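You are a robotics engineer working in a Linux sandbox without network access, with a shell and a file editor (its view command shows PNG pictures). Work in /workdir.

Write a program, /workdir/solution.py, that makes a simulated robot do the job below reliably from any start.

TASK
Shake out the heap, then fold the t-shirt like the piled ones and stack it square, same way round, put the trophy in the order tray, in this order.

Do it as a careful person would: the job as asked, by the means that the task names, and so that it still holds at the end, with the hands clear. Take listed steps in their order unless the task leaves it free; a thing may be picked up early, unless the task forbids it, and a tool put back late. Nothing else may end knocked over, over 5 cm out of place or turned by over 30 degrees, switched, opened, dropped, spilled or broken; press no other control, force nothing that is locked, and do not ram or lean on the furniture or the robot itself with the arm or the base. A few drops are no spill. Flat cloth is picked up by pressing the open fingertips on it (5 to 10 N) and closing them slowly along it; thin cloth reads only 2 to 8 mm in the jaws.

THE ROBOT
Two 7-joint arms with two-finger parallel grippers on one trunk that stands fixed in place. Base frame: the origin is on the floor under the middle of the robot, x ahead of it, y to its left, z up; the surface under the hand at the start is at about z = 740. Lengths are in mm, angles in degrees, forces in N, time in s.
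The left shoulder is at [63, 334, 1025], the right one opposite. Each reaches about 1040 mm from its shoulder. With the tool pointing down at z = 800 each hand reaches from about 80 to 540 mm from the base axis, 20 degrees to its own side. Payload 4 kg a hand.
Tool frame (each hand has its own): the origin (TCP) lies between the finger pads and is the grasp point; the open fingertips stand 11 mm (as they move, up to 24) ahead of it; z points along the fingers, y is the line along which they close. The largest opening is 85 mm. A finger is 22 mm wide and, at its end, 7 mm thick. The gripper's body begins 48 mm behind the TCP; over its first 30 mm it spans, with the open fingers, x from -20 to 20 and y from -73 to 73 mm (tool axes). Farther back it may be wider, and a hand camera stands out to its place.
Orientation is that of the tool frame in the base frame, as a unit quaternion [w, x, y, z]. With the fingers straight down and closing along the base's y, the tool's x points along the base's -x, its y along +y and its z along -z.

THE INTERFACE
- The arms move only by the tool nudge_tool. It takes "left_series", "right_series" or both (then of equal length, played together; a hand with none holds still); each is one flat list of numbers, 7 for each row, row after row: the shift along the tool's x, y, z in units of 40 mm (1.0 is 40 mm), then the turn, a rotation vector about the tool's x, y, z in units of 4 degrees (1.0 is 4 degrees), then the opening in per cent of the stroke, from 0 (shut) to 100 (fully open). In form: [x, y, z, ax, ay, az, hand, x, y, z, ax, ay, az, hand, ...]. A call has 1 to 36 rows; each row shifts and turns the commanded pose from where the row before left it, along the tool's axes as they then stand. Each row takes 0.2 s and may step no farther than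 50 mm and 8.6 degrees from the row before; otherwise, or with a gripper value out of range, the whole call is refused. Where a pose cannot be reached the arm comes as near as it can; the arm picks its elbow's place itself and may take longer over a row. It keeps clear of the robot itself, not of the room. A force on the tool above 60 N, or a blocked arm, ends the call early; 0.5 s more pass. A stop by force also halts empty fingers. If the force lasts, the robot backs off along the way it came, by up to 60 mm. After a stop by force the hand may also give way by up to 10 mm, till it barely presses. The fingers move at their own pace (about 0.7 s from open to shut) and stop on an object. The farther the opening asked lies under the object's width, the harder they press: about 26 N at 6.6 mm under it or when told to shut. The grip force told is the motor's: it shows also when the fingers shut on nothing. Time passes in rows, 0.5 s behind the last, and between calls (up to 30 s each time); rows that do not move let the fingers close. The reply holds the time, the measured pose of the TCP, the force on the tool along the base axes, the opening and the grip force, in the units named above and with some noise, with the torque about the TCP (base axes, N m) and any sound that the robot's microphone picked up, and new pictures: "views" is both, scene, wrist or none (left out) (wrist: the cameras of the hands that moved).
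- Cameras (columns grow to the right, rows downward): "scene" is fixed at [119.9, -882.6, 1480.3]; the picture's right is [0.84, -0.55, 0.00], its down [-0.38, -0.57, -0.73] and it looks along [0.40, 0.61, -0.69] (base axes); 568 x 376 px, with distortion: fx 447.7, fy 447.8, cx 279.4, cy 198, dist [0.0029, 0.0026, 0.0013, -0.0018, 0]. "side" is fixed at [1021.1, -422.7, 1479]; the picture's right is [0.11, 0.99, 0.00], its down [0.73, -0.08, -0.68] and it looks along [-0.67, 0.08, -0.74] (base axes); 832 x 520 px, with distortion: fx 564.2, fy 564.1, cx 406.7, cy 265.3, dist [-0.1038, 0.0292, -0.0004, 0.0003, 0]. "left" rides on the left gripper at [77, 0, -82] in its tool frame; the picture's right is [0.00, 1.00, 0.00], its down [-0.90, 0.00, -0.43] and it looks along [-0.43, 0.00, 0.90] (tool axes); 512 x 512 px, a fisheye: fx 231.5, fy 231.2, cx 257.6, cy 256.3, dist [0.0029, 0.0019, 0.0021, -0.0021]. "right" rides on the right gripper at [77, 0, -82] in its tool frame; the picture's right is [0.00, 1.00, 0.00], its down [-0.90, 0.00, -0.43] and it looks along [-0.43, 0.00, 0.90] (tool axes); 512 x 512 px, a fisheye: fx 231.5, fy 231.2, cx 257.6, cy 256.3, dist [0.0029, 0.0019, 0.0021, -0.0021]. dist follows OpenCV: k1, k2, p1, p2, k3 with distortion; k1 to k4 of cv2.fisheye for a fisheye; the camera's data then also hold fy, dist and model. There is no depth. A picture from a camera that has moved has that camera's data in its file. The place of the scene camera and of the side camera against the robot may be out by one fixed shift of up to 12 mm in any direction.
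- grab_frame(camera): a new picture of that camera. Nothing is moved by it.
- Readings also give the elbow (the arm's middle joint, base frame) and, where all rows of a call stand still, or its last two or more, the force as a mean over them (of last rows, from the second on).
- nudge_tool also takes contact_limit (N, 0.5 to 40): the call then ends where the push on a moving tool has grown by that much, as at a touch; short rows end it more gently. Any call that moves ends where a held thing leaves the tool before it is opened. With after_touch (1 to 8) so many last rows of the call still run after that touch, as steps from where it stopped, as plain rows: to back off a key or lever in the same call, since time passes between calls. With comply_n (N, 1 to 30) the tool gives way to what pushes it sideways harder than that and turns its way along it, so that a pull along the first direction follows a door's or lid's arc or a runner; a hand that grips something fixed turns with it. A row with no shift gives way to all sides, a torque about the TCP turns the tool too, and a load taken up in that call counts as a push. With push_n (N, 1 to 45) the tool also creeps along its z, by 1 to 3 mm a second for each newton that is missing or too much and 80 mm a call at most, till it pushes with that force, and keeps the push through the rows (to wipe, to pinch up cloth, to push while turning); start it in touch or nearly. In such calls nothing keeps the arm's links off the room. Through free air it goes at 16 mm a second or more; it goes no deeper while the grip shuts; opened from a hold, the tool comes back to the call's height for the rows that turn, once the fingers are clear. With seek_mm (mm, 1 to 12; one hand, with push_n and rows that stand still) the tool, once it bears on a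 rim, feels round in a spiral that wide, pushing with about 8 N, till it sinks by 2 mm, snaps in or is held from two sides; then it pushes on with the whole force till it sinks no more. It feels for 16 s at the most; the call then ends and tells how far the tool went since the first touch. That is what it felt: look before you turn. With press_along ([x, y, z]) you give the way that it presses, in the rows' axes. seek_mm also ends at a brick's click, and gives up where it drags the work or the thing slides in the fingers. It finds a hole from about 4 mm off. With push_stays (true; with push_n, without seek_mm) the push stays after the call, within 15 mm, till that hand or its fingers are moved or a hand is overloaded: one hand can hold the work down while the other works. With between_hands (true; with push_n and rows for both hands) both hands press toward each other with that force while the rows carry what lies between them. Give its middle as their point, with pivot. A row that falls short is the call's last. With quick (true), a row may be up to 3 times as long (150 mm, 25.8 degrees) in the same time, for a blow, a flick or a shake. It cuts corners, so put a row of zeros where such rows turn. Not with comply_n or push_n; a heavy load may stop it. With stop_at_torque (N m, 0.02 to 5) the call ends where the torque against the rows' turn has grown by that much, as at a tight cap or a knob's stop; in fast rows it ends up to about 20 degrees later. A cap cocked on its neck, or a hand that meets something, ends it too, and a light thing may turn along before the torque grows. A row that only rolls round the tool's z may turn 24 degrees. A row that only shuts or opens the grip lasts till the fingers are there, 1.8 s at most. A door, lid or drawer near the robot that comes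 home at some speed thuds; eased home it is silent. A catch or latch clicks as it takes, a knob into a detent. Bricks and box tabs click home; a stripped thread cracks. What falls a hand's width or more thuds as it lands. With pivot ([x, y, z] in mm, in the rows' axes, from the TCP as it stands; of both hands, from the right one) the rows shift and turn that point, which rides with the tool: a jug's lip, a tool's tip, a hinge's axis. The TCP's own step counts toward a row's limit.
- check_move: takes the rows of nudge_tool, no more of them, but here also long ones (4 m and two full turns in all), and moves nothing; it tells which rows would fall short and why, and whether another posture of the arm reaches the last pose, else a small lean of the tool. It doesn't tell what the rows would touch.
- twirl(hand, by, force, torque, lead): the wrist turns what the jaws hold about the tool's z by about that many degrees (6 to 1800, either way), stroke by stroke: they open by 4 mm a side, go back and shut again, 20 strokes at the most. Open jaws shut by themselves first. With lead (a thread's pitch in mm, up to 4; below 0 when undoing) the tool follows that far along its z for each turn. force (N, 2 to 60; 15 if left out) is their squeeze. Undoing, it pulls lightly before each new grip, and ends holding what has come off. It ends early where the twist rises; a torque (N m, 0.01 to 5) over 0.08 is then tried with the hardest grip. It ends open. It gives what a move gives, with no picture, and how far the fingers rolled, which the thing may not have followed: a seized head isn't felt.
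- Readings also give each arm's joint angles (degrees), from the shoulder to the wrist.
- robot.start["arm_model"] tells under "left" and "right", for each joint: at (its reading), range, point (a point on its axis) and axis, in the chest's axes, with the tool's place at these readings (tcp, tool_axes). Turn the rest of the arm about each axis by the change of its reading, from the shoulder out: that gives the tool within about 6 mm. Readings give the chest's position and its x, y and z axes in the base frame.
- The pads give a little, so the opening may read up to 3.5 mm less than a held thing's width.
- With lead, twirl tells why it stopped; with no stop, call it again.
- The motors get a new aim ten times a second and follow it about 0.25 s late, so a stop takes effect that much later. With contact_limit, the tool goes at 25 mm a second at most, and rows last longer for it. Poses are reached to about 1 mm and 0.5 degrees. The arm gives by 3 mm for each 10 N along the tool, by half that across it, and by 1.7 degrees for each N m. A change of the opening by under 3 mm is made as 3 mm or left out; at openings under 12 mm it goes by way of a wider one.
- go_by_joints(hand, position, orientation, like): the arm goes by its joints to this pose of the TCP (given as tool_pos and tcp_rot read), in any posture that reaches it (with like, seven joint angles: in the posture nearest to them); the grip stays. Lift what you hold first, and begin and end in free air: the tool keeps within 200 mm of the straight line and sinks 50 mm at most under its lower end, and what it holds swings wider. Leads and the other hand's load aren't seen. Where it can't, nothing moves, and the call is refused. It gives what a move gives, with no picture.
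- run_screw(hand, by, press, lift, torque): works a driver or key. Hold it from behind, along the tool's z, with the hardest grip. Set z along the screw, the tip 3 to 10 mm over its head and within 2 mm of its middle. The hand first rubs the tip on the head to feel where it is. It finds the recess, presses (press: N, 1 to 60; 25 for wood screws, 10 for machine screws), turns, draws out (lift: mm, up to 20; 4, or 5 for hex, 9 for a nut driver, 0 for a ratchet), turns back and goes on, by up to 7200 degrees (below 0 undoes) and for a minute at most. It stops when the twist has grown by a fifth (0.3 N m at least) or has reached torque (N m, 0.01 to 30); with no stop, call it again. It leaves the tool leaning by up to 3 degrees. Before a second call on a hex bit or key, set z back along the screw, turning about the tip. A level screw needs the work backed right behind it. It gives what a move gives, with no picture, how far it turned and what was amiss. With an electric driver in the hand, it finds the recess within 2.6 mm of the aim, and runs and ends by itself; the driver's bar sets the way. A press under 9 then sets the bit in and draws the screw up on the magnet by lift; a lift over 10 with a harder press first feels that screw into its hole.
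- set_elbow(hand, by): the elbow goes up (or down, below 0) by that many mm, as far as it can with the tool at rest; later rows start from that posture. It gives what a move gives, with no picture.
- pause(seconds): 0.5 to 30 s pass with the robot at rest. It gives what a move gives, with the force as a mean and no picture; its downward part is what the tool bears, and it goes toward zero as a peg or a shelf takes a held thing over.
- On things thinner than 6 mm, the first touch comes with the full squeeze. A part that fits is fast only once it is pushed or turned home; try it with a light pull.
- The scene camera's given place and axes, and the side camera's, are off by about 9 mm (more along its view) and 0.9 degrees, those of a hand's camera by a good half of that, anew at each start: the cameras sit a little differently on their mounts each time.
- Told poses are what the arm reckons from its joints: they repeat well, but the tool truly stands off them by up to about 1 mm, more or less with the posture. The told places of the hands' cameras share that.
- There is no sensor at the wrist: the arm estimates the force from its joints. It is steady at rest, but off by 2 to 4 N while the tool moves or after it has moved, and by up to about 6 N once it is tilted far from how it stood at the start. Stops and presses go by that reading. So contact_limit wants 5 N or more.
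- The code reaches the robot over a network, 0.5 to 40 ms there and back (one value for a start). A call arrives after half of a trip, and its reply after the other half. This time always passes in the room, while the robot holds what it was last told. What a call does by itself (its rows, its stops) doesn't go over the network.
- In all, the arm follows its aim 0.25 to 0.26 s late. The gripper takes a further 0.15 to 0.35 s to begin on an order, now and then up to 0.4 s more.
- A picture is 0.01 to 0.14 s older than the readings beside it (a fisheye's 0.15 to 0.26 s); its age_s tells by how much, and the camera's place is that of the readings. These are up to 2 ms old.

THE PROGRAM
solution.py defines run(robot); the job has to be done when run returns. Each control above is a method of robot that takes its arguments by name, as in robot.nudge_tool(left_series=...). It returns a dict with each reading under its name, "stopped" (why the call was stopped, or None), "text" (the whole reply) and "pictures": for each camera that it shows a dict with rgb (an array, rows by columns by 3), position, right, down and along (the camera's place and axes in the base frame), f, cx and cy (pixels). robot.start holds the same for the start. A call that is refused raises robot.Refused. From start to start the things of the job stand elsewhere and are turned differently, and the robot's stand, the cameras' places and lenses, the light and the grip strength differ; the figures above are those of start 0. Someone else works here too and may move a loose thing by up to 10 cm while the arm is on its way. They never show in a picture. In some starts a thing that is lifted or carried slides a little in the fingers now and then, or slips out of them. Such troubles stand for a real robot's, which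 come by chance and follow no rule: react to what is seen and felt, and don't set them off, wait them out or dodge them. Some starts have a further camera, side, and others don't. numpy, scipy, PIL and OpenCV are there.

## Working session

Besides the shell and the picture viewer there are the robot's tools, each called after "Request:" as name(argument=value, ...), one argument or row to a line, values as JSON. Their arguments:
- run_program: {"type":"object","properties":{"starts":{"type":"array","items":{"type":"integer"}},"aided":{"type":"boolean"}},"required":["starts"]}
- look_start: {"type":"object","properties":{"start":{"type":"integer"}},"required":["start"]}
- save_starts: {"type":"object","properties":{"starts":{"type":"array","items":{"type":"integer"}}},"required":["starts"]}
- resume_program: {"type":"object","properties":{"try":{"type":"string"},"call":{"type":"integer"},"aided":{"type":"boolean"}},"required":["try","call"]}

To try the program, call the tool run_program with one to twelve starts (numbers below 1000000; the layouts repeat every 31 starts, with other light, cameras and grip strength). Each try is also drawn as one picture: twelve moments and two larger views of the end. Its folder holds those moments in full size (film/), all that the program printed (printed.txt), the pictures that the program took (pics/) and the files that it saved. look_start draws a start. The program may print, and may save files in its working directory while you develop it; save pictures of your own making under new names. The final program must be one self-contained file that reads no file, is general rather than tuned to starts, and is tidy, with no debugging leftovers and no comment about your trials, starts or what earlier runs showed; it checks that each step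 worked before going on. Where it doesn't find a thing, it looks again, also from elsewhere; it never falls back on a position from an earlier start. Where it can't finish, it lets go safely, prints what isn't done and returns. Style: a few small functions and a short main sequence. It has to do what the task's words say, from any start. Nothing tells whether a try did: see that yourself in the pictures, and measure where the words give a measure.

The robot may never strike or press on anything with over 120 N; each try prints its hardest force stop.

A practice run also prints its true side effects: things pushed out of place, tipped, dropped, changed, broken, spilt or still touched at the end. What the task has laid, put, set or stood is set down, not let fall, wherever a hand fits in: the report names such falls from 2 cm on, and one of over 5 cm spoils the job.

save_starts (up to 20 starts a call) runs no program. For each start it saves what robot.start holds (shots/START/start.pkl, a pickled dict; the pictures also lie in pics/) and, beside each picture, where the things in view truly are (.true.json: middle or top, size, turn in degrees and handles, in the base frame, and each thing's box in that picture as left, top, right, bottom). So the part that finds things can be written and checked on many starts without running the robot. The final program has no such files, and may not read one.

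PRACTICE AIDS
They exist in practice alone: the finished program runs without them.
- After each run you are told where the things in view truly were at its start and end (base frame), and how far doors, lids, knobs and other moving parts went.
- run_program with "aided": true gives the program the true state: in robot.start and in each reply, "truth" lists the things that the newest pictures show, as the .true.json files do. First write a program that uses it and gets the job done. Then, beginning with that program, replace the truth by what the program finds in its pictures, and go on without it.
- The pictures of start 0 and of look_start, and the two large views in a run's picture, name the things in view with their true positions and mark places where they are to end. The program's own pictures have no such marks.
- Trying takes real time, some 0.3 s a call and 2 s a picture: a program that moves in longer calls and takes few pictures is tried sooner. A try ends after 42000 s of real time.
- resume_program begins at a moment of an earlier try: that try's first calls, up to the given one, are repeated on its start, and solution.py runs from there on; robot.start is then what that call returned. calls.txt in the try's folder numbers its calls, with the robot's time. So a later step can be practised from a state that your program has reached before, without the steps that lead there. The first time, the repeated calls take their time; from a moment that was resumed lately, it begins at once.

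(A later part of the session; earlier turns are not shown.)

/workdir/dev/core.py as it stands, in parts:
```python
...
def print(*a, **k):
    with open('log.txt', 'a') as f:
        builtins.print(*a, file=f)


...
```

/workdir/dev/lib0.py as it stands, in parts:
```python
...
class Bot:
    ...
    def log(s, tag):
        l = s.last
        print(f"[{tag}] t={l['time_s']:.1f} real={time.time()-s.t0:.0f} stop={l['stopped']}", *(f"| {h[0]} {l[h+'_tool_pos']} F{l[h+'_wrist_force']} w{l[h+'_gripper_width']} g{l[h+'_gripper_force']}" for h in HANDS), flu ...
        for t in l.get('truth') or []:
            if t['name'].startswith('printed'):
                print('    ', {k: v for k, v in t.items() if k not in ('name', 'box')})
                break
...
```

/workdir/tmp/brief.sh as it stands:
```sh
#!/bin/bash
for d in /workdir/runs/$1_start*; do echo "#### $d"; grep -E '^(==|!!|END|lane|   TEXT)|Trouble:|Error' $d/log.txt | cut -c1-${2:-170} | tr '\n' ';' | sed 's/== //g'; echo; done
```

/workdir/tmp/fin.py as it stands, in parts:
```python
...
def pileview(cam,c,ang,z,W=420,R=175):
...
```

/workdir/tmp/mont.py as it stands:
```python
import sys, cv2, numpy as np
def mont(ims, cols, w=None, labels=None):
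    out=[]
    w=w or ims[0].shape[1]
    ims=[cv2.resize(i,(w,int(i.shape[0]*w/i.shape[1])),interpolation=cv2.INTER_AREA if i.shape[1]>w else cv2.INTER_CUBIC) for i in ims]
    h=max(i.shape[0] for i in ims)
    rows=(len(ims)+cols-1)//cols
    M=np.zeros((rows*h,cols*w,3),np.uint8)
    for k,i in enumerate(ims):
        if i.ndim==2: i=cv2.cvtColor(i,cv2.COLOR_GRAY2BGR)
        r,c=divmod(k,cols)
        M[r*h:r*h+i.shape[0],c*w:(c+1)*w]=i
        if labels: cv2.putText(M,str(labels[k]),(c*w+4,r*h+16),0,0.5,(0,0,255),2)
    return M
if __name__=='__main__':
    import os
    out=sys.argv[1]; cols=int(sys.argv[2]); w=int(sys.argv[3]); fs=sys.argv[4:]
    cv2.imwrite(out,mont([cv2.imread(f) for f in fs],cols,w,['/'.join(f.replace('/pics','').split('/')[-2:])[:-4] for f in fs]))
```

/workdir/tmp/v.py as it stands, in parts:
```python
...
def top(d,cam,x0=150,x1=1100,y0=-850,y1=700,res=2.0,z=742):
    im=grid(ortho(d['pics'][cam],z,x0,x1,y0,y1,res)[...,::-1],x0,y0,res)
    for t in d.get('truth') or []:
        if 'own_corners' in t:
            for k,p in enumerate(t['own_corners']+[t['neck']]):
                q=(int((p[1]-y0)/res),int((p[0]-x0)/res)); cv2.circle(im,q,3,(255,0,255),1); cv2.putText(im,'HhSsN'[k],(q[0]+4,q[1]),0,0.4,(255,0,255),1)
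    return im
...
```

```bash
cd /workdir && cat src/e_steps.py; cat dev/log.py
```

```text
# ---------------------------------------------------------------- finding the things

def search(arms, hand, finder, height, places, z=330.0):
    """Find a thing from the first of the places that shows it, then look at it from straight above.

    With no hand named, the nearer one looks while the other keeps out of the way.
    """
    for place in places:
        try:
            for _ in range(3):
                nearer, other = HANDS if place[1] > 0 else HANDS[::-1]
                if not hand:
                    arms.jump(other, PARK[other])
                thing = finder(Map(arms.look(hand or nearer, np.asarray(place, float), z), height))
                if norm(thing.centre - place) < 45:
                    break
                place = thing.centre
            return thing
        except Trouble as trouble:
            missed = trouble
    raise missed


def calibrate(arms, hand, finder, height, place):
    """Seen from two opposite sides, a thing that lies still tells how the hand's camera sits."""
    seen = []
    for yaw in (270.0, 90.0) * 3:
        seen.append(finder(Map(arms.look(hand, place, yaw=yaw), height)).centre)
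        place = seen[-1]
        if len(seen) > 2 and norm(seen[-1] - seen[-3]) < 3:
            arms.camera_shift[hand] += arms.pose(hand)[1].T @ np.append((seen[-2] - seen[-1]) / 2, 0.0)
            return


class Table:
    """Where the things are, and the lane between them in which the shirt is folded."""

    def __init__(self, arms):
        self.arms = arms
        arms.jump('right', PARK['right'])
        self.pile = self.see_pile([(450, 230), (560, 60), (560, 400)])
        calibrate(arms, 'left', find_pile, PILE_HEIGHT - 10, self.pile.centre)
        self.pile = self.see_pile([self.pile.centre])
        self.trophy = search(arms, 'right', find_trophy, TROPHY_HEIGHT - 2, RIGHT_VIEWS)
        calibrate(arms, 'right', find_trophy, TROPHY_HEIGHT - 2, self.trophy.centre)
        self.tray = search(arms, 'right', find_tray, TRAY_HEIGHT - 2, RIGHT_VIEWS)
        self.choose_lane()

    def see_pile(self, places):
        return search(self.arms, 'left', find_pile, PILE_HEIGHT - 10, places)

    def things(self):
        """The pile's board, the pile, the tray and the trophy, each as a box with its height."""
        board = Box(self.pile.at(8), self.pile.angle, self.pile.length + 62, self.pile.width + 36)
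        return [(board, 8.0), (self.pile, PILE_HEIGHT + 10), (self.tray, TRAY_HEIGHT),
                (Box(self.trophy.centre, 0.0, 56.0, 56.0), TROPHY_HEIGHT)]

    def choose_lane(self):
        def rim(box, _):
            corners = box.corners()
            points = np.linspace(corners, np.roll(corners, 1, 0), 20).reshape(-1, 2)
            return points[:, 1], np.where(np.abs(points[:, 0] - COLLAR_X - 135) < 70, 215.0, 168.0)

        left = np.subtract(*rim(*self.things()[0])).min()
        right = max(np.add(*rim(*thing)).max() for thing in self.things()[2:])
        room = min(25.0, (left - right) / 2)
        self.lane = np.array([COLLAR_X + 222, np.clip(-90.0, right + room, left - room)])
        self.left_end = min(left + 160, self.lane[1] + 150)

    def see_shirt(self, height=6.0):
        return search(self.arms, None, lambda view: find_shirt(view, self.things()), height,
                      [self.lane, (680, 330), (680, -100)], z=320.0)


# ---------------------------------------------------------------- shaking out

def shake(arms):
    jerks = [{hand: arms.goal[hand] + [0, 0, rise, 0, 0, 0, 0] for hand in HANDS} for rise in (45, 45, -22, -22, 0)]
    arms.carry(*jerks, pace=140.0)


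def lay_across(arms, table, span, path):
    """Lay the hanging shirt down across the lane; the path gives y, from the lane's left edge, and z."""
    arms.carry(*(abreast(np.array([table.lane[0] - 15, table.left_end + y]), z, span, -90, vee=10) for y, z in path))


def fetch(arms, table, end):
    """The left hand pulls a corner of the heap round the far side of the pile, toward the right hand."""
    way = unit(bearing([table.pile.corners(18)[:, 0].max() + 60 - end[0], -260.0]))
    arms.pinch({'left': aim(end, 6, 180, (0, 0))}, 40, hover=125.0)
    arms.carry({'left': aim(end + 30 * way, 70)}, {'left': aim(end + 220 * way, 70)}, {'left': aim(end + 270 * way, 12)})


def spread(arms, table, shirt, tips):
    """Lift the shirt by two of its tips, stretch it between the hands, shake it and lay it down."""
    left, right = (inside(shirt, tip, 24) for tip in tips)
    if (left - right) @ unit(70) < 0:
        left, right = right, left
    if norm(right - SHOULDER['right'][:2]) > 850:
        return fetch(arms, table, right)
    angle, span = bearing(left - right) - 90, norm(left - right)
    spots, middle = {'left': left, 'right': right}, table.lane - [50, 0]
    turns = {hand: easier_yaw(hand, spots[hand], angle + 125, -90 - angle) - angle for hand in HANDS}
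    arms.pinch({hand: aim(spots[hand], 6, angle + turns[hand], (0, 0)) for hand in HANDS}, 40, hover=125.0)
    arms.carry({hand: aim(z=120) for hand in HANDS},
               abreast((left + right + middle) / 3, 450, span, angle, turns, vee=10),
               *(abreast(middle, 450, span, a, turns, vee=10) for a in np.linspace(angle, -90, 4)))
    arms.carry(abreast(middle, 450, max(span, 400), -90, vee=10), contact_limit=6.0)
    span = norm((arms.goal['left'] - arms.goal['right'])[:2]) - (30 if arms.reply['stopped'] else 5)
    arms.carry(abreast(middle, 400, span, -90, vee=10))
    shake(arms)
    lay_across(arms, table, span, ((130, 400), (105, 345), (-20, 235), (-105, 130), (-195, 45), (-270, 14)))


def hang_by_hem(arms, table, hem, face_up):
    """Lift the shirt by its hem, shake it, and lay it face down along the lane if the hands can turn so."""
    angle = wrap(hem.angle + 180 * face_up)
    along_lane = abs(angle) < 115
    angle, final = (angle, 0.0) if along_lane else (wrap(angle + 180), -90.0)
    span = hem.width - 40
    spots = abreast(hem.at(-12), 6, span, angle)
    turns = {hand: easier_yaw(hand, spots[hand], angle + 90, final - angle) - angle for hand in HANDS}
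    arms.pinch(abreast(hem.at(-12), 6, span, angle, turns), 40)
    arms.carry(abreast(hem.at(-50), 130, span, 0.75 * angle + 0.25 * final, turns, vee=15),
               abreast(table.lane - [30, 0], 440, span, 0.3 * angle + 0.7 * final, turns, vee=10),
               abreast(table.lane - [30, 0], 460, span, final, turns))
    shake(arms)
    if along_lane:
        arms.carry(*(abreast(np.array([COLLAR_X + x, table.lane[1]]), z, span, 0.0)
                     for x, z in ((22, 430), (37, 380), (172, 200), (312, 70), (412, 12))))
    else:
        lay_across(arms, table, span, ((-280, 450), (-280, 300), (-210, 130), (-100, 45), (-20, 14)))
    return along_lane


def shake_out(arms, table):
    """Work the shirt until it lies flat and face down in the lane, its collar toward the robot."""
    hung = False
    for _ in range(6):
        shirt = table.see_shirt()
        hem = find_hem(shirt)
        if hem and lies_flat(shirt, hem, table.lane):
            return hem.width
        try:
            if not hem:
                hung = spread(arms, table, shirt, farthest_corners(shirt))
            elif hung and shirt.printed < 500 and hem.local(shirt.outline)[:, 0].min() > -415:
                hung = spread(arms, table, shirt, [corner(shirt.outline, hem.angle + way) for way in (100, -100)])
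            else:
                hung = hang_by_hem(arms, table, hem, shirt.printed > 3000)
        except Trouble:
            hung = False
            put_down(arms, table)
        arms.withdraw()
    raise Trouble('the shirt did not come to lie flat')


def put_down(arms, table):
    """Lay what the hands still hold along the lane."""
    hands = arms.holding()
    if hands and max(arms.goal[hand][2] for hand in hands) > TABLE + 40:
        offset = {hand: 0.0 if len(hands) == 1 else 60.0 * SIDE[hand] for hand in hands}
        clear = {hand: PARK[hand] for hand in HANDS if hand not in hands}
        if clear:
            arms.move(clear)
        arms.move(*({hand: aim(table.lane + [x, offset[hand]], z, lean=(0, 0)) for hand in hands}
                    for x, z in ((170, 450), (150, 380), (0, 180), (-170, 12))))


# ---------------------------------------------------------------- folding

def fold_side(arms, table, side, body_width):
    """Fold the left (1) or right (-1) side in, until nothing of it lies beyond the pile's half width."""
    near, far = HANDS[::-1] if side > 0 else HANDS
    shirt = table.see_shirt()
    body = square_up(shirt.outline, 0.0)
    along, out = body.local(cells(shirt)).T * [[1], [side]]
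    middle = np.percentile(out[along > body.length / 2 - 120], 99.7) - body_width / 2
    collar, u, v = body.at(-body.length / 2, side * middle), unit(body.angle), side * unit(body.angle + 90)
    for _ in range(3):
        along, out = ((cells(shirt) - collar) @ np.array([u, v]).T).T
        spots, arcs = {}, {}
        for hand, place, inset, slack in ((near, 107, 8, 10), (far, body.length - 24, 10, 11)):
            edge = np.argmax(out - 0.6 * np.abs(along - place))
            if out[edge] > table.pile.width / 2 + 22:
                start = collar + along[edge] * u + (out[edge] - inset) * v
                radius = max(6, out[edge] - inset - slack - table.pile.width / 2)
                lean = side * np.clip(8 + 0.07 * side * start[1], 22, 42)
                spots[hand] = aim(start, 6, 180 + 90 * side, (0, lean)) if hand == near else aim(start, 6, 180, (0, 0))
                arcs[hand] = [aim(start - radius * (1 - np.cos(np.pi * t)) * v,
                                  10 + 10 * t * (1 if hand == near else 0.6) + 0.7 * radius * np.sin(np.pi * t))
                              for t in np.linspace(0, 1, 7)[1:]]
        if not spots:
            return
        arms.pinch(spots, 33)
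        if arms.holding() == sorted(spots):
            arms.move(*({hand: arcs[hand][k] for hand in spots} for k in range(6)), pace=30.0)
        arms.withdraw(30)
        shirt = table.see_shirt()
    raise Trouble('a side of the shirt did not fold in')


def see_folded(table, length, height):
    """The folded shirt's box, if it is that long, as wide as the pile, and square."""
    shirt = table.see_shirt(height)
    box = square_up(shirt.outline, 0.0)
    if abs(box.length - length) > 40 or abs(box.width - table.pile.width) > 30 or shirt.area < 0.8 * box.length * box.width:
        raise Trouble('the fold is not square')
    return box


def fold_across(arms, table):
    """Lay the hem on the collar."""
    strip = see_folded(table, 2 * table.pile.length, 12.0)
    hem, crease = strip.length / 2 - 16, max(table.pile.length + 14 - strip.length / 2, 8)
    on = lambda along, z: abreast(strip.at(along), z, strip.width - 32, strip.angle, CAMERAS_OUT, vee=8)
    arms.pinch(on(hem, 12), 40, push=8.0)
    arms.carry(*(on(crease + (hem - crease) * np.cos(t), 8 + 150 * np.sin(t) + 25 * t / np.pi)
                 for t in np.radians([20, 45, 70, 95, 120, 145, 165, 178])), pace=35.0)
    arms.withdraw()


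def stack(arms, table):
    """Lift the folded shirt by its fold and draw it onto the pile, so that it turns face up."""
    pile = table.pile = table.see_pile([table.pile.centre, (560, 60), (560, 400)])
    packet = see_folded(table, pile.length, 22.0)
    fold = packet.length / 2
    on = lambda box, along, z: abreast(box.at(along), z, 130, box.angle, CAMERAS_OUT, vee=8)
    arms.pinch(on(packet, fold - 12, 28), 65, push=10.0)
    arms.carry(on(packet, fold - 50, 110), on(packet, fold - 130, 290), on(pile, 100, PILE_HEIGHT + 230), pace=35.0)
    arms.carry(*(on(pile, along, PILE_HEIGHT + z) for along, z in ((50, 165), (-40, 75), (20 - fold, 18))), pace=25.0)
    arms.withdraw(60, back=-28 * unit(pile.angle))


# ---------------------------------------------------------------- the trophy

def place_trophy(arms, table):
    arms.park()
    tray = search(arms, 'right', find_tray, TRAY_HEIGHT - 2, [table.tray.centre, *RIGHT_VIEWS])
    for _ in range(4):
        table.trophy = search(arms, 'right', find_trophy, TROPHY_HEIGHT - 2, [table.trophy.centre, *RIGHT_VIEWS])
        arms.move({'right': aim(table.trophy.centre, TROPHY_HEIGHT + 20, 180, (0, 0), 100)})
        if norm(find_trophy(Map(arms.picture('right'), TROPHY_HEIGHT - 2)).centre - table.trophy.centre) < 13:
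            break
        arms.move({'right': aim(z=200)})
    arms.move({'right': aim(z=TROPHY_HEIGHT - 35)}, contact_limit=8.0)
    arms.grip(['right'], 43.0)
    arms.carry({'right': aim(z=TROPHY_HEIGHT + 7)}, {'right': aim(tray.centre)}, {'right': aim(z=TROPHY_HEIGHT - 20)})
    arms.move({'right': aim(z=TROPHY_HEIGHT - 45)}, contact_limit=6.0)
    arms.withdraw(100)


def run(robot):
    arms = Arms(robot)
    table = Table(arms)
    body_width = shake_out(arms, table)
    for side in (-1, 1):
        fold_side(arms, table, side, body_width)
    fold_across(arms, table)
    stack(arms, table)
    place_trophy(arms, table)


# ======== development logging (not part of the final program)
import builtins, pickle, time, traceback
def dlog(*a):
    with open('log.txt', 'a') as f:
        builtins.print(*a, file=f)
np.set_printoptions(precision=0, suppress=True, linewidth=200)
T0 = time.time()
import sys; sys.path.insert(0, '/workdir/tmp')
import arm as _arm
def _state(self, tag):
    l = self.reply
    dlog(f"[{tag}] t={l['time_s']:.1f} real={time.time()-T0:.0f} {l['stopped'] or ''}", *(f"| {h[0]} {(self.measured(h,0)[:3]-[0,0,TABLE]).round().astype(int).tolist()} F{np.round(l[h+'_wrist_force']).astype(int).tolist()} w{l[h+'_gripper_width']} J{np.round(l[h+'_joint angles']).astype(int).tolist()}".replace(', ', ',') for h in HANDS), (lambda A, B: f'| c{_arm.clear(A, B)[0]:.0f} sw{_arm.swivel(A):.0f},{-_arm.swivel(B):.0f}')(*(_arm.fk(h, l[h+'_joint angles']) for h in HANDS)))
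def _wrap_play(f):
    def g(self, rows, **o):
        f(self, rows, **o)
        names = [fr.name for fr in traceback.extract_stack()[:-1] if fr.name not in ('g', 'move', 'carry')]
        _state(self, names[-1] + f' {len(next(iter(rows.values())))}r')
        if 'short' in self.reply['text'] or 'reach' in self.reply['text']: dlog('   TEXT', [x for x in self.reply['text'].split('\n') if 'short' in x or 'reach' in x])
    return g
Arms.play = _wrap_play(Arms.play)
_count = [0]
TRUTH = {}
def _picture(self, hand):
    self.reply = self.robot.pause(seconds=0.5)
    r = self.robot.grab_frame(camera=hand)
    camera = dict(r['pictures'][hand])
    camera['position'] = camera['position'] + self.pose(hand)[1] @ self.camera_shift[hand]
    _count[0] += 1
    pickle.dump({'pics': {hand: camera}, 'truth': r.get('truth') or []}, open(f'p{_count[0]:02d}.pkl', 'wb'))
    for t in r.get('truth') or []:
        if not (t['name'].startswith('folded') and t['centre'][2] < 765): TRUTH[t['name'].split()[0]] = t
    dlog(f"<p{_count[0]:02d} {hand} t={self.reply['time_s']:.1f} real={time.time()-T0:.0f}>")
    return camera
Arms.picture = _picture
def _trace(name, show=None):
    f = globals()[name]
    def g(*a, **k):
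        if not show: dlog('==', name, *[x for x in a if isinstance(x, (int, float, bool, np.floating, np.bool_))])
        try:
            r = f(*a, **k)
        except Exception as e:
            dlog('!!', name, repr(e)[:300]); raise
        if show: dlog('   ', name, show(r))
        return r
    globals()[name] = g
_box = lambda b: b and f'{b.centre} {b.angle:.1f} {b.length:.0f}x{b.width:.0f}'
_tr = lambda k: {x: v for x, v in TRUTH.get(k, {}).items() if x in ('centre', 'top', 'yaw', 'own_corners', 'neck', 'top_z')}
for _n in ('spread', 'fetch', 'hang_by_hem', 'put_down', 'fold_side', 'fold_across', 'stack', 'place_trophy'):
    _trace(_n)
_trace('find_pile', lambda b: f"{_box(b)} {_tr('folded')}")
_trace('find_tray', lambda b: f"{_box(b)} {_tr('order')}")
_trace('find_trophy', lambda b: f"{b.centre} {b.area} {roundness(b):.2f} {_tr('trophy')}")
_trace('find_shirt', lambda b: f"{b.centre} area {b.area} print {b.printed} box {_box(square_up(b.outline, 0.0))} {_tr('printed')}".replace('.0,', ',').replace('.0]', ']'))
_trace('find_hem', _box)
_trace('lies_flat', str)
_choose = Table.choose_lane
def _choose2(self):
    _choose(self); dlog('lane', self.lane, 'left_end', round(self.left_end), 'shift', self.arms.camera_shift)
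Table.choose_lane = _choose2
_run = run
def run(robot):
    jump = robot.go_by_joints
    try:
        _run(robot)
        dlog('END OK')
    except Exception:
        dlog('END EXC', traceback.format_exc()[-900:])
    for hand, place in (('right', TRUTH.get('order', {}).get('top', (560, -430))), ('left', TRUTH.get('folded', {}).get('centre', (480, 200)))):
        try:
            a = Arms(robot); a.reply = robot.pause(seconds=0.5); a.goal = {h: a.measured(h, 100.0) for h in HANDS}
            if min(a.goal[h][2] for h in HANDS) > TABLE + 150: a.look(hand, np.array(place[:2], float), 250.0)
        except Exception as e:
            dlog('final look', repr(e))
```

```bash
cd /workdir && tmp/brief.sh 018 200; cat tmp/s.py; cat tmp/fin.py
```

```text
#### /workdir/runs/018_start100
lane [530. -90.] left_end 60 shift {'left': array([-1.,  6., -0.]), 'right': array([ 1.,  2., -0.])};spread;spread;spread;spread;spread;spread;END EXC Traceback (most recent call last):;<run_path>.Trouble: the shirt did not come to lie flat;
#### /workdir/runs/018_start105
lane [530. -74.] left_end 76 shift {'left': array([ 2., -3.,  0.]), 'right': array([-8., -1., -0.])};!! find_shirt Trouble('the shirt was not found');spread;fetch;spread;hang_by_hem False;fold_side -1 324.2221460665511;fold_side 1 324.2221460665511;fold_across;stack;place_trophy;END OK;
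#### /workdir/runs/018_start125
lane [ 530. -265.] left_end -115 shift {'left': array([ 4.,  5., -0.]), 'right': array([-1., -3., -0.])};!! find_shirt Trouble('the shirt was not found');spread;hang_by_hem False;fold_side -1 326.3004750226392;fold_side 1 326.3004750226392;fold_across;!! fold_across Trouble('a hand was empty');END EXC Traceback (most recent call last):;<run_path>.Trouble: a hand was empty;
#### /workdir/runs/018_start341
lane [ 530. -190.] left_end -40 shift {'left': array([ 4., -2., -0.]), 'right': array([ 2., -1.,  0.])};!! find_shirt Trouble('the shirt was not found');!! find_shirt Trouble('the shirt was not found');!! find_shirt Trouble('the shirt was not found');END EXC , in see_shirt;<run_path>.Trouble: the shirt was not found;
#### /workdir/runs/018_start40
lane [530. -90.] left_end 60 shift {'left': array([2., 2., 0.]), 'right': array([-4.,  1., -0.])};spread;hang_by_hem True;spread;hang_by_hem False;hang_by_hem True;hang_by_hem False;END EXC Traceback (most recent call last):;<run_path>.Trouble: the shirt did not come to lie flat;
#### /workdir/runs/018_start52
lane [ 530. -188.] left_end -38 shift {'left': array([ 2., -0.,  0.]), 'right': array([-2., -2.,  0.])};!! find_shirt Trouble('the shirt was not found');spread;hang_by_hem True;fold_side -1 314.10189429546585;fold_side 1 314.10189429546585;fold_across;stack;place_trophy;END OK;
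#### /workdir/runs/018_start53
lane [ 530. -118.] left_end 32 shift {'left': array([-4., -2.,  0.]), 'right': array([-5., -6., -0.])};spread;hang_by_hem False;fold_side -1 318.0;fold_side 1 318.0;fold_across;stack;place_trophy;END OK;
#### /workdir/runs/018_start77
lane [ 530. -157.] left_end -7 shift {'left': array([ 9., -3.,  0.]), 'right': array([2., 2., 0.])};!! find_shirt Trouble('the shirt was not found');spread;fetch;!! find_shirt Trouble('the shirt was not found');spread;hang_by_hem False;fold_side -1 302.0595967685847;fold_side 1 302.0595967685847;fold_across;stack;place_trophy;END OK;
#### /workdir/runs/018_start85
lane [ 530. -104.] left_end 43 shift {'left': array([-3., -1.,  0.]), 'right': array([-12.,  -2.,   0.])};spread;hang_by_hem False;fold_side -1 316.0569568922665;fold_side 1 316.0569568922665;fold_across;stack;place_trophy;END OK;
#### /workdir/runs/018_start86
lane [ 530. -176.] left_end -26 shift {'left': array([ 3.,  6., -0.]), 'right': array([ 8., -0.,  0.])};!! find_shirt Trouble('the shirt was not found');spread;fetch;!! fetch Trouble('a hand was empty');!! spread Trouble('a hand was empty');put_down;!! find_shirt Trouble('the shirt was not found');spread;fetch;!! fetch Trouble('a hand was empty');!! spread Trouble('a hand was empty');put_down;!! find_shirt Trouble('the shirt was not found');spread;fetch;!! fetch Trouble('a hand was empty');!! spread Trouble('a hand was empty');put_down;!! find_shirt Trouble('the shirt was not found');spread;fetch;!! fetch Trouble('a hand was empty');!! spread Trouble('a hand was empty');put_down;!! find_shirt Trouble('the shirt was not found');spread;fetch;!! fetch Trouble('a hand was empty');!! spread Trouble('a hand was empty');put_down;!! find_shirt Trouble('the shirt was not found');spread;fetch;!! fetch Trouble('a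 hand was empty');!! spread Trouble('a hand was empty');put_down;END EXC Traceback (most recent call last):;<run_path>.Trouble: the shirt did not come to lie flat;
#### /workdir/runs/018_start92
lane [ 530. -189.] left_end -39 shift {'left': array([-3.,  0., -0.]), 'right': array([ 2., -4.,  0.])};spread;hang_by_hem False;fold_side -1 314.40737904826597;fold_side 1 314.40737904826597;fold_across;stack;place_trophy;END OK;
#### /workdir/runs/018_start95
lane [ 530. -144.] left_end 5 shift {'left': array([2., 1., 0.]), 'right': array([-4.,  2., -0.])};spread;hang_by_hem False;fold_side -1 322.02484376209236;fold_side 1 322.02484376209236;fold_across;stack;place_trophy;END OK;
# s.py RUNPREFIX cols width [starts...] : all shirt looks of the runs, one row per start
import sys,pickle,re,glob,cv2,numpy as np
sys.path.insert(0,'/workdir/tmp'); sys.path.insert(0,'/workdir/dev')
from v import top
from mont import mont
cols,w=int(sys.argv[2]),int(sys.argv[3]); ims=[];lab=[]
for a in sys.argv[4:] or [d.split('start')[1] for d in sorted(glob.glob(f'/workdir/runs/{sys.argv[1]}_start*'))]:
    s,*sel=a.split(':'); d=f'/workdir/runs/{sys.argv[1]}_start{s}'; L=open(d+'/log.txt').read().split('\n')
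    names=[]
    for i,l in enumerate(L):
        if l.startswith('    find_shirt') and L[i-1].startswith('<p'):
            n=L[i-1][1:4]; c=[float(v) for v in re.findall(r'\[ *(-?\d+)\. +(-?\d+)\.\]',l)[0]]
            if i+1<len(L) and L[i+1].startswith('<p') and L[i+2].startswith('    find_shirt') and 'left' in L[i+1] and (not names or True): continue
            names.append((n,c))
    if sel: names=[names[k] for k in eval('['+sel[0]+']') if k<len(names)]
    for n,c in names[:cols]:
        ims.append(top(pickle.load(open(f'{d}/{n}.pkl','rb')),'left',250,830,c[1]-290,c[1]+290,580/w,746)); lab.append(f'{s} {n}')
    while len(ims)%cols and len(sys.argv[4:])!=1 and not sel: ims.append(np.zeros((w,w,3),np.uint8)); lab.append('')
cv2.imwrite('/workdir/tmp/a.jpg',mont(ims,cols,w,lab))
import sys,pickle,cv2,numpy as np
sys.path.insert(0,'/workdir/tmp'); sys.path.insert(0,'/workdir/dev')
from lib0 import project
def pileview(cam,c,ang,z,W=420,R=175):
    u=np.array([np.cos(np.radians(ang)),np.sin(np.radians(ang))]); v=np.array([-u[1],u[0]])
    s,t=np.meshgrid(np.linspace(R,-R,W),np.linspace(R,-R,W),indexing='ij')
    P=np.concatenate([np.array(c[:2])+s[...,None]*u+t[...,None]*v,np.full((W,W,1),z)],-1)
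    uv=project(cam,P).astype(np.float32)
    im=cv2.remap(cam['rgb'][...,::-1].copy(),uv[...,0],uv[...,1],cv2.INTER_CUBIC)
    k=W/2/R
    for g,col in((0,(0,0,255)),(25,(0,160,0)),(-25,(0,160,0))):
        cv2.rectangle(im,(int(W/2-(94.5+g)*k),int(W/2-(114.5+g)*k)),(int(W/2+(94.5+g)*k),int(W/2+(114.5+g)*k)),col,1)
    return im
def zoom(cam,p,r,W=420,H=None):
    H=H or W
    q=project(cam,np.array(p,float)); r=cam['f']*r/np.linalg.norm(np.array(p)-cam['position']); s=W/(2*r)
    return cv2.warpAffine(cam['rgb'][...,::-1].copy(),np.array([[s,0,W/2-s*q[0]],[0,s,H/2-s*q[1]]]),(W,H),flags=cv2.INTER_CUBIC)
```

```bash
cd /workdir && cat > tmp/f.py <<'E'
# f.py RUN cols width [starts] : final pile pictures with the pile's outline
import sys,pickle,glob,cv2,numpy as np
sys.path.insert(0,'/workdir/tmp'); sys.path.insert(0,'/workdir/dev')
from fin import pileview
from mont import mont
cols,w=int(sys.argv[2]),int(sys.argv[3]); ims=[];lab=[]
for s in sys.argv[4:] or [d.split('start')[1] for d in sorted(glob.glob(f'/workdir/runs/{sys.argv[1]}_start*'))]:
    d=f'/workdir/runs/{sys.argv[1]}_start{s}'
    ps=sorted(glob.glob(d+'/p[0-9]*.pkl'))
    T=None
    for p in ps:
        for t in pickle.load(open(p,'rb'))['truth']:
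            if t['name'].startswith('folded') and t['centre'][2]>765: T=t
    if T is None: continue
    P=pickle.load(open(ps[-1],'rb'))
    cam=list(P['pics'].values())[0]
    if len(sys.argv)<0: print(T)
    u=np.array(T['neck'][:2])-np.array(T['centre'][:2]) if 'neck' in T else None
    ang=np.degrees(np.arctan2(u[1],u[0])) if u is not None else T['yaw']
    ims.append(pileview(cam,T['centre'],ang,795,w)); lab.append(s)
print(T)
cv2.imwrite('/workdir/tmp/a.jpg',mont(ims,cols,w,lab))
E
python3 tmp/f.py 018 4 400 105 85 53 77 52 92 95; grep -n "find_pile" runs/018_start105/log.txt | tail -2; tail -30 runs/018_start105/log.txt | cut -c1-260
```

```text
{'name': 'folded yellow t-shirt', 'centre': [437.0, 174.0, 777.0], 'size': [189.0, 229.0, 21.0], 'yaw': -86.0, 'tilt': 0, 'foot_top_z': [767.0, 788.0]}
12:    find_pile [494. 280.] 4.6 219x186 {'centre': [494.0, 280.0, 777.0], 'yaw': -86.0}
109:    find_pile [495. 279.] 5.1 219x186 {'centre': [494.0, 280.0, 777.0], 'yaw': -86.0}
== stack
<p29 left t=375.0 real=3938>
    find_pile [495. 279.] 5.1 219x186 {'centre': [494.0, 280.0, 777.0], 'yaw': -86.0}
<p30 right t=382.0 real=3947>
    find_shirt [434. -61.] area 37224.0 print 140.0 box [432. -59.] -0.5 214x189 {'centre': [441, -62, 754], 'top_z': 779, 'own_corners': [[325, -11, 742], [321, -110, 742], [439, -92, 759], [426, -30, 753]], 'neck': [338, -82, 742]}
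<p31 right t=384.4 real=3951>
    find_shirt [433. -61.] area 37808.0 print 0.0 box [433. -60.] -2.2 216x187 {'centre': [441, -62, 754], 'top_z': 779, 'own_corners': [[325, -11, 742], [321, -110, 742], [439, -92, 759], [426, -30, 753]], 'neck': [338, -82, 742]}
[pinch 7r] t=404.5 real=3995  | l [532,1,29] F[2,1,1] w55.2 J[16,52,-27,82,19,46,-134] | r [527,-129,30] F[0,-1,0] w55.2 J[4,45,-22,96,13,40,-122] | c137 sw22,17
[pinch 5r] t=408.0 real=4225  | l [533,-2,12] F[1,4,9] w4.3 J[17,53,-26,82,20,44,-134] | r [528,-124,11] F[1,-2,9] w4.0 J[5,47,-21,96,13,36,-122] | c128 sw21,16
[stack 22r] t=413.2 real=4514  | l [588,353,272] F[2,1,0] w4.0 J[-21,35,-27,64,7,84,-98] | r [600,223,273] F[1,-1,0] w3.6 J[36,53,-26,33,17,72,-135] | c141 sw18,24
[stack 13r] t=416.4 real=4675  | l [402,335,67] F[1,2,2] w4.0 J[-28,28,-26,122,7,32,-96] | r [414,205,67] F[1,0,0] w3.6 J[43,54,-24,67,18,56,-151] | c137 sw13,20
[grip 1r] t=417.9 real=4742  | l [401,336,67] F[0,1,0] w51.1 J[-29,29,-27,122,9,33,-97] | r [414,205,66] F[0,-1,0] w50.9 J[43,54,-24,67,18,56,-151] | c138 sw14,20
[withdraw 6r] t=419.8 real=4769  | l [401,426,180] F[0,1,-1] w85.2 J[-47,18,-30,109,2,58,-79] | r [413,116,180] F[0,0,0] w85.2 J[32,38,-29,77,14,62,-145] | c317 sw11,19
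== place_trophy
<p32 right t=436.4 real=4790>
    find_tray [ 563. -367.] 2.9 163x122 {'centre': [562.0, -366.0, 755.0], 'yaw': -87.0}
<p33 right t=440.3 real=4796>
    find_trophy [ 367. -395.] 1408.0 0.99 {'centre': [366.0, -395.0, 785.0], 'yaw': -36.0}
[place_trophy 6r] t=442.1 real=4798  | l [400,470,330] F[2,0,1] w85.2 J[-68,15,-58,88,12,84,9] | r [368,-394,110] F[1,-2,0] w85.2 J[-17,17,-5,125,2,38,9] | c667 sw17,2
<p34 right t=443.1 real=4800>
    find_trophy [ 364. -395.] 1716.0 0.59 {'centre': [366.0, -395.0, 785.0], 'yaw': -36.0}
[place_trophy 2r] t=445.9 real=4804  | l [400,470,330] F[2,0,1] w85.2 J[-68,15,-58,88,12,84,9] | r [367,-396,55] F[1,0,2] w85.2 J[-16,25,-4,129,4,27,8] | c667 sw17,3
[grip 1r] t=447.5 real=4806  | l [400,470,330] F[2,0,1] w85.2 J[-68,15,-58,88,12,84,9] | r [367,-396,55] F[1,-1,2] w42.8 J[-16,25,-4,129,4,27,8] | c667 sw17,3
[place_trophy 7r] t=449.5 real=4810  | l [400,470,330] F[1,-1,1] w85.2 J[-68,15,-58,88,12,84,9] | r [564,-367,70] F[-1,-2,0] w43.6 J[-7,40,-4,92,3,49,2] | c667 sw17,3
[place_trophy 1r] t=451.0 real=4812 stopped in row 1 (right hand): the force on the tool changed by as much as was asked; the commanded pose now lies on the row's line, as far along as the tool got | l [400,470,330] F[1,-1,1] w85.2 J[-68,15,-58,88,12,84,9] | r
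[grip 1r] t=452.3 real=4814  | l [400,470,330] F[1,-1,1] w85.2 J[-68,15,-58,88,12,84,9] | r [564,-367,59] F[1,-2,1] w85.2 J[-7,41,-4,92,3,47,2] | c667 sw17,3
[withdraw 6r] t=454.0 real=4816  | l [400,470,330] F[1,-1,0] w85.2 J[-68,15,-58,88,12,84,9] | r [563,-458,181] F[-1,1,-1] w85.2 J[-17,33,-4,80,2,67,13] | c667 sw17,3
END OK
<p35 right t=458.1 real=4822>
<p36 left t=462.6 real=4829>
```

View /workdir/tmp/a.jpg

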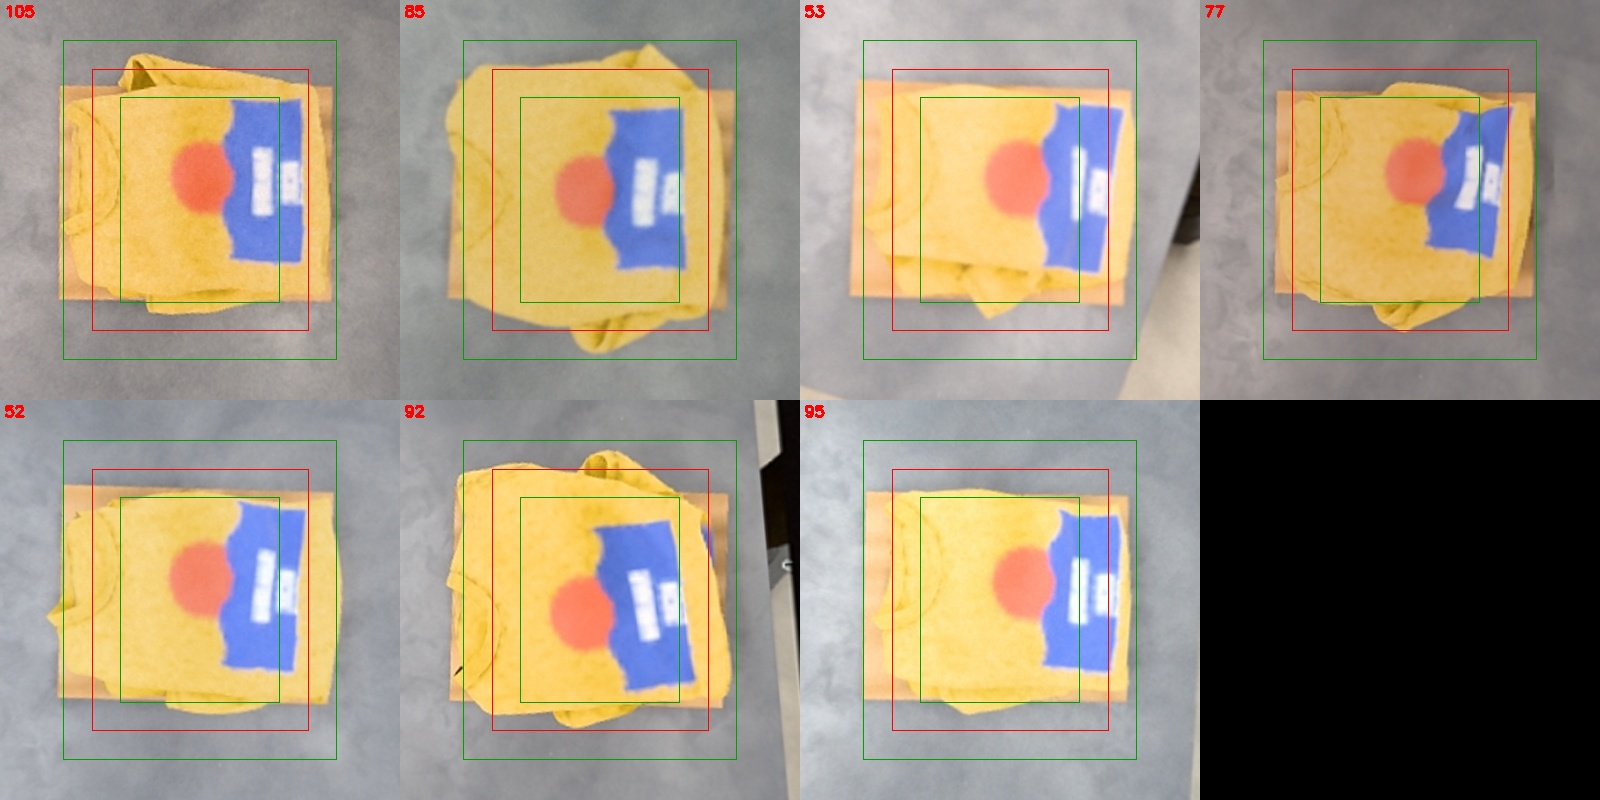

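```bash
cd /workdir && sed -i "s/else T\['yaw'\]/else T['yaw']+90/" tmp/f.py && python3 tmp/s.py 018 5 360 105:-5,-4,-3,-2,-1 85:-5,-4,-3,-2,-1 53:-5,-4,-3,-2,-1 77:-5,-4,-3,-2,-1 2>&1 | tail -3; cat tmp/v.py
```

```text
    im=grid(ortho(d['pics'][cam],z,x0,x1,y0,y1,res)[...,::-1],x0,y0,res)
                  ~~~~~~~~~^^^^^
KeyError: 'left'
import sys, pickle, cv2, numpy as np
sys.path.insert(0,'/workdir/tmp'); sys.path.insert(0,'/workdir/dev')
from mont import mont
from lib0 import *
def grid(im,x0,y0,res,step=100):
    im=im.copy()
    for x in range(int(np.ceil(x0/step))*step,int(x0+im.shape[0]*res),step):
        r=int((x-x0)/res); cv2.line(im,(0,r),(8,r),(0,0,255),1); cv2.putText(im,str(x),(10,r+4),0,0.35,(0,0,255),1)
        for y in range(int(np.ceil(y0/step))*step,int(y0+im.shape[1]*res),step):
            c=int((y-y0)/res); cv2.drawMarker(im,(c,r),(0,0,255),cv2.MARKER_CROSS,5,1)
    for y in range(int(np.ceil(y0/step))*step,int(y0+im.shape[1]*res),step):
        c=int((y-y0)/res); cv2.putText(im,str(y),(c-12,im.shape[0]-4),0,0.35,(0,0,255),1)
    return im
def top(d,cam,x0=150,x1=1100,y0=-850,y1=700,res=2.0,z=742):
    im=grid(ortho(d['pics'][cam],z,x0,x1,y0,y1,res)[...,::-1],x0,y0,res)
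    for t in d.get('truth') or []:
        if 'own_corners' in t:
            for k,p in enumerate(t['own_corners']+[t['neck']]):
                q=(int((p[1]-y0)/res),int((p[0]-x0)/res)); cv2.circle(im,q,3,(255,0,255),1); cv2.putText(im,'HhSsN'[k],(q[0]+4,q[1]),0,0.4,(255,0,255),1)
    return im
if __name__=='__main__':
    run=sys.argv[1]; ims=[]; lab=[]
    cols=int(sys.argv[2]); w=int(sys.argv[3])
    for a in sys.argv[4:]:
        n,c=a.split(':')[:2]
        d=pickle.load(open(f"/workdir/runs/{run}{n}.pkl" if "/" in n else f"/workdir/runs/{run}/{n}.pkl","rb"))
        if c.startswith('T'):
            ext=[float(v) for v in a.split(':')[2].split(',')] if a.count(':')>1 else []
            ims.append(top(d,c[1:],*ext))
        else: ims.append(d['pics'][c]['rgb'][...,::-1].copy())
        lab.append(a[:18])
    cv2.imwrite('/workdir/tmp/a.jpg',mont(ims,cols,w,lab))
```

View /workdir/tmp/a.jpg

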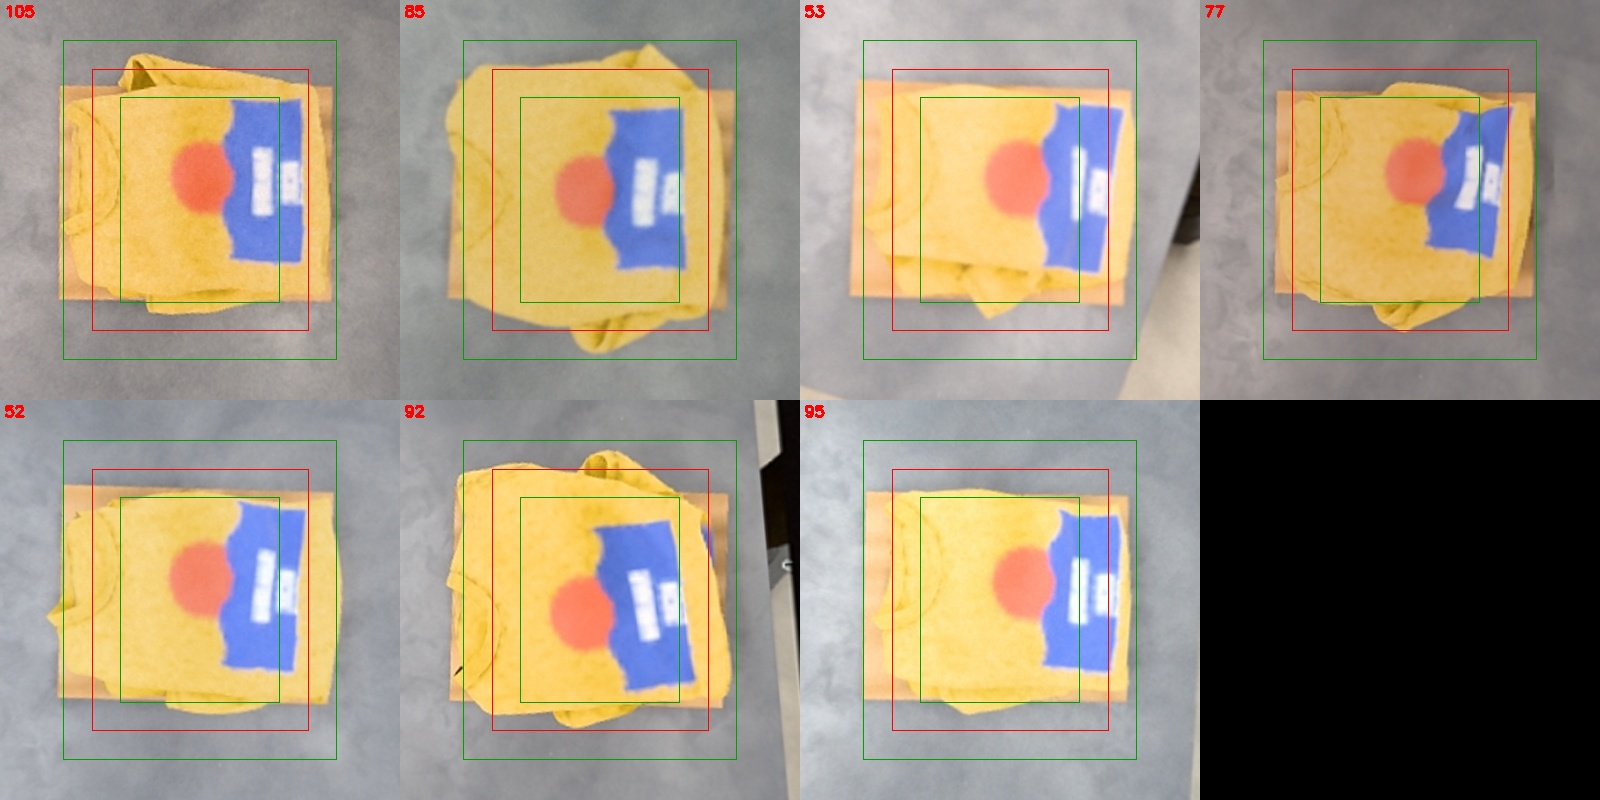

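```bash
cd /workdir && cat > tmp/s.py <<'E'
# s.py RUNPREFIX cols width [start[:idx,..]...] : shirt looks of the runs (last picture of each search)
import sys,pickle,re,glob,cv2,numpy as np
sys.path.insert(0,'/workdir/tmp'); sys.path.insert(0,'/workdir/dev')
from v import top
from mont import mont
cols,w=int(sys.argv[2]),int(sys.argv[3]); ims=[];lab=[]
for a in sys.argv[4:] or [d.split('start')[1] for d in sorted(glob.glob(f'/workdir/runs/{sys.argv[1]}_start*'))]:
    s,*sel=a.split(':'); d=f'/workdir/runs/{sys.argv[1]}_start{s}'; L=open(d+'/log.txt').read().split('\n')+['','']
    names=[]
    for i,l in enumerate(L):
        if l.startswith('    find_shirt') and L[i-1].startswith('<p'):
            n=L[i-1][1:4]; c=[float(v) for v in re.findall(r'\[ *(-?\d+)\. +(-?\d+)\.\]',l)[0]]
            if L[i+1].startswith('<p') and L[i+2].startswith('    find_shirt'): continue
            names.append((n,c))
    if sel: names=[names[k] for k in eval('['+sel[0]+']') if -len(names)<=k<len(names)]
    for n,c in names[:cols] if len(sys.argv[4:])!=1 else names:
        P=pickle.load(open(f'{d}/{n}.pkl','rb'))
        ims.append(top(P,list(P['pics'])[0],250,830,c[1]-290,c[1]+290,580/w,746)); lab.append(f'{s} {n}')
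    while len(ims)%cols and len(sys.argv[4:])!=1 and not sel: ims.append(np.zeros((w,w,3),np.uint8)); lab.append('')
cv2.imwrite('/workdir/tmp/a.jpg',mont(ims,cols,w,lab))
E
python3 tmp/s.py 018 5 360 105:-6,-5,-3,-2,-1 85:-6,-5,-3,-2,-1 53:-6,-5,-3,-2,-1 77:-6,-5,-3,-2,-1 2>&1 | tail -3
```

```text
(no output)
```

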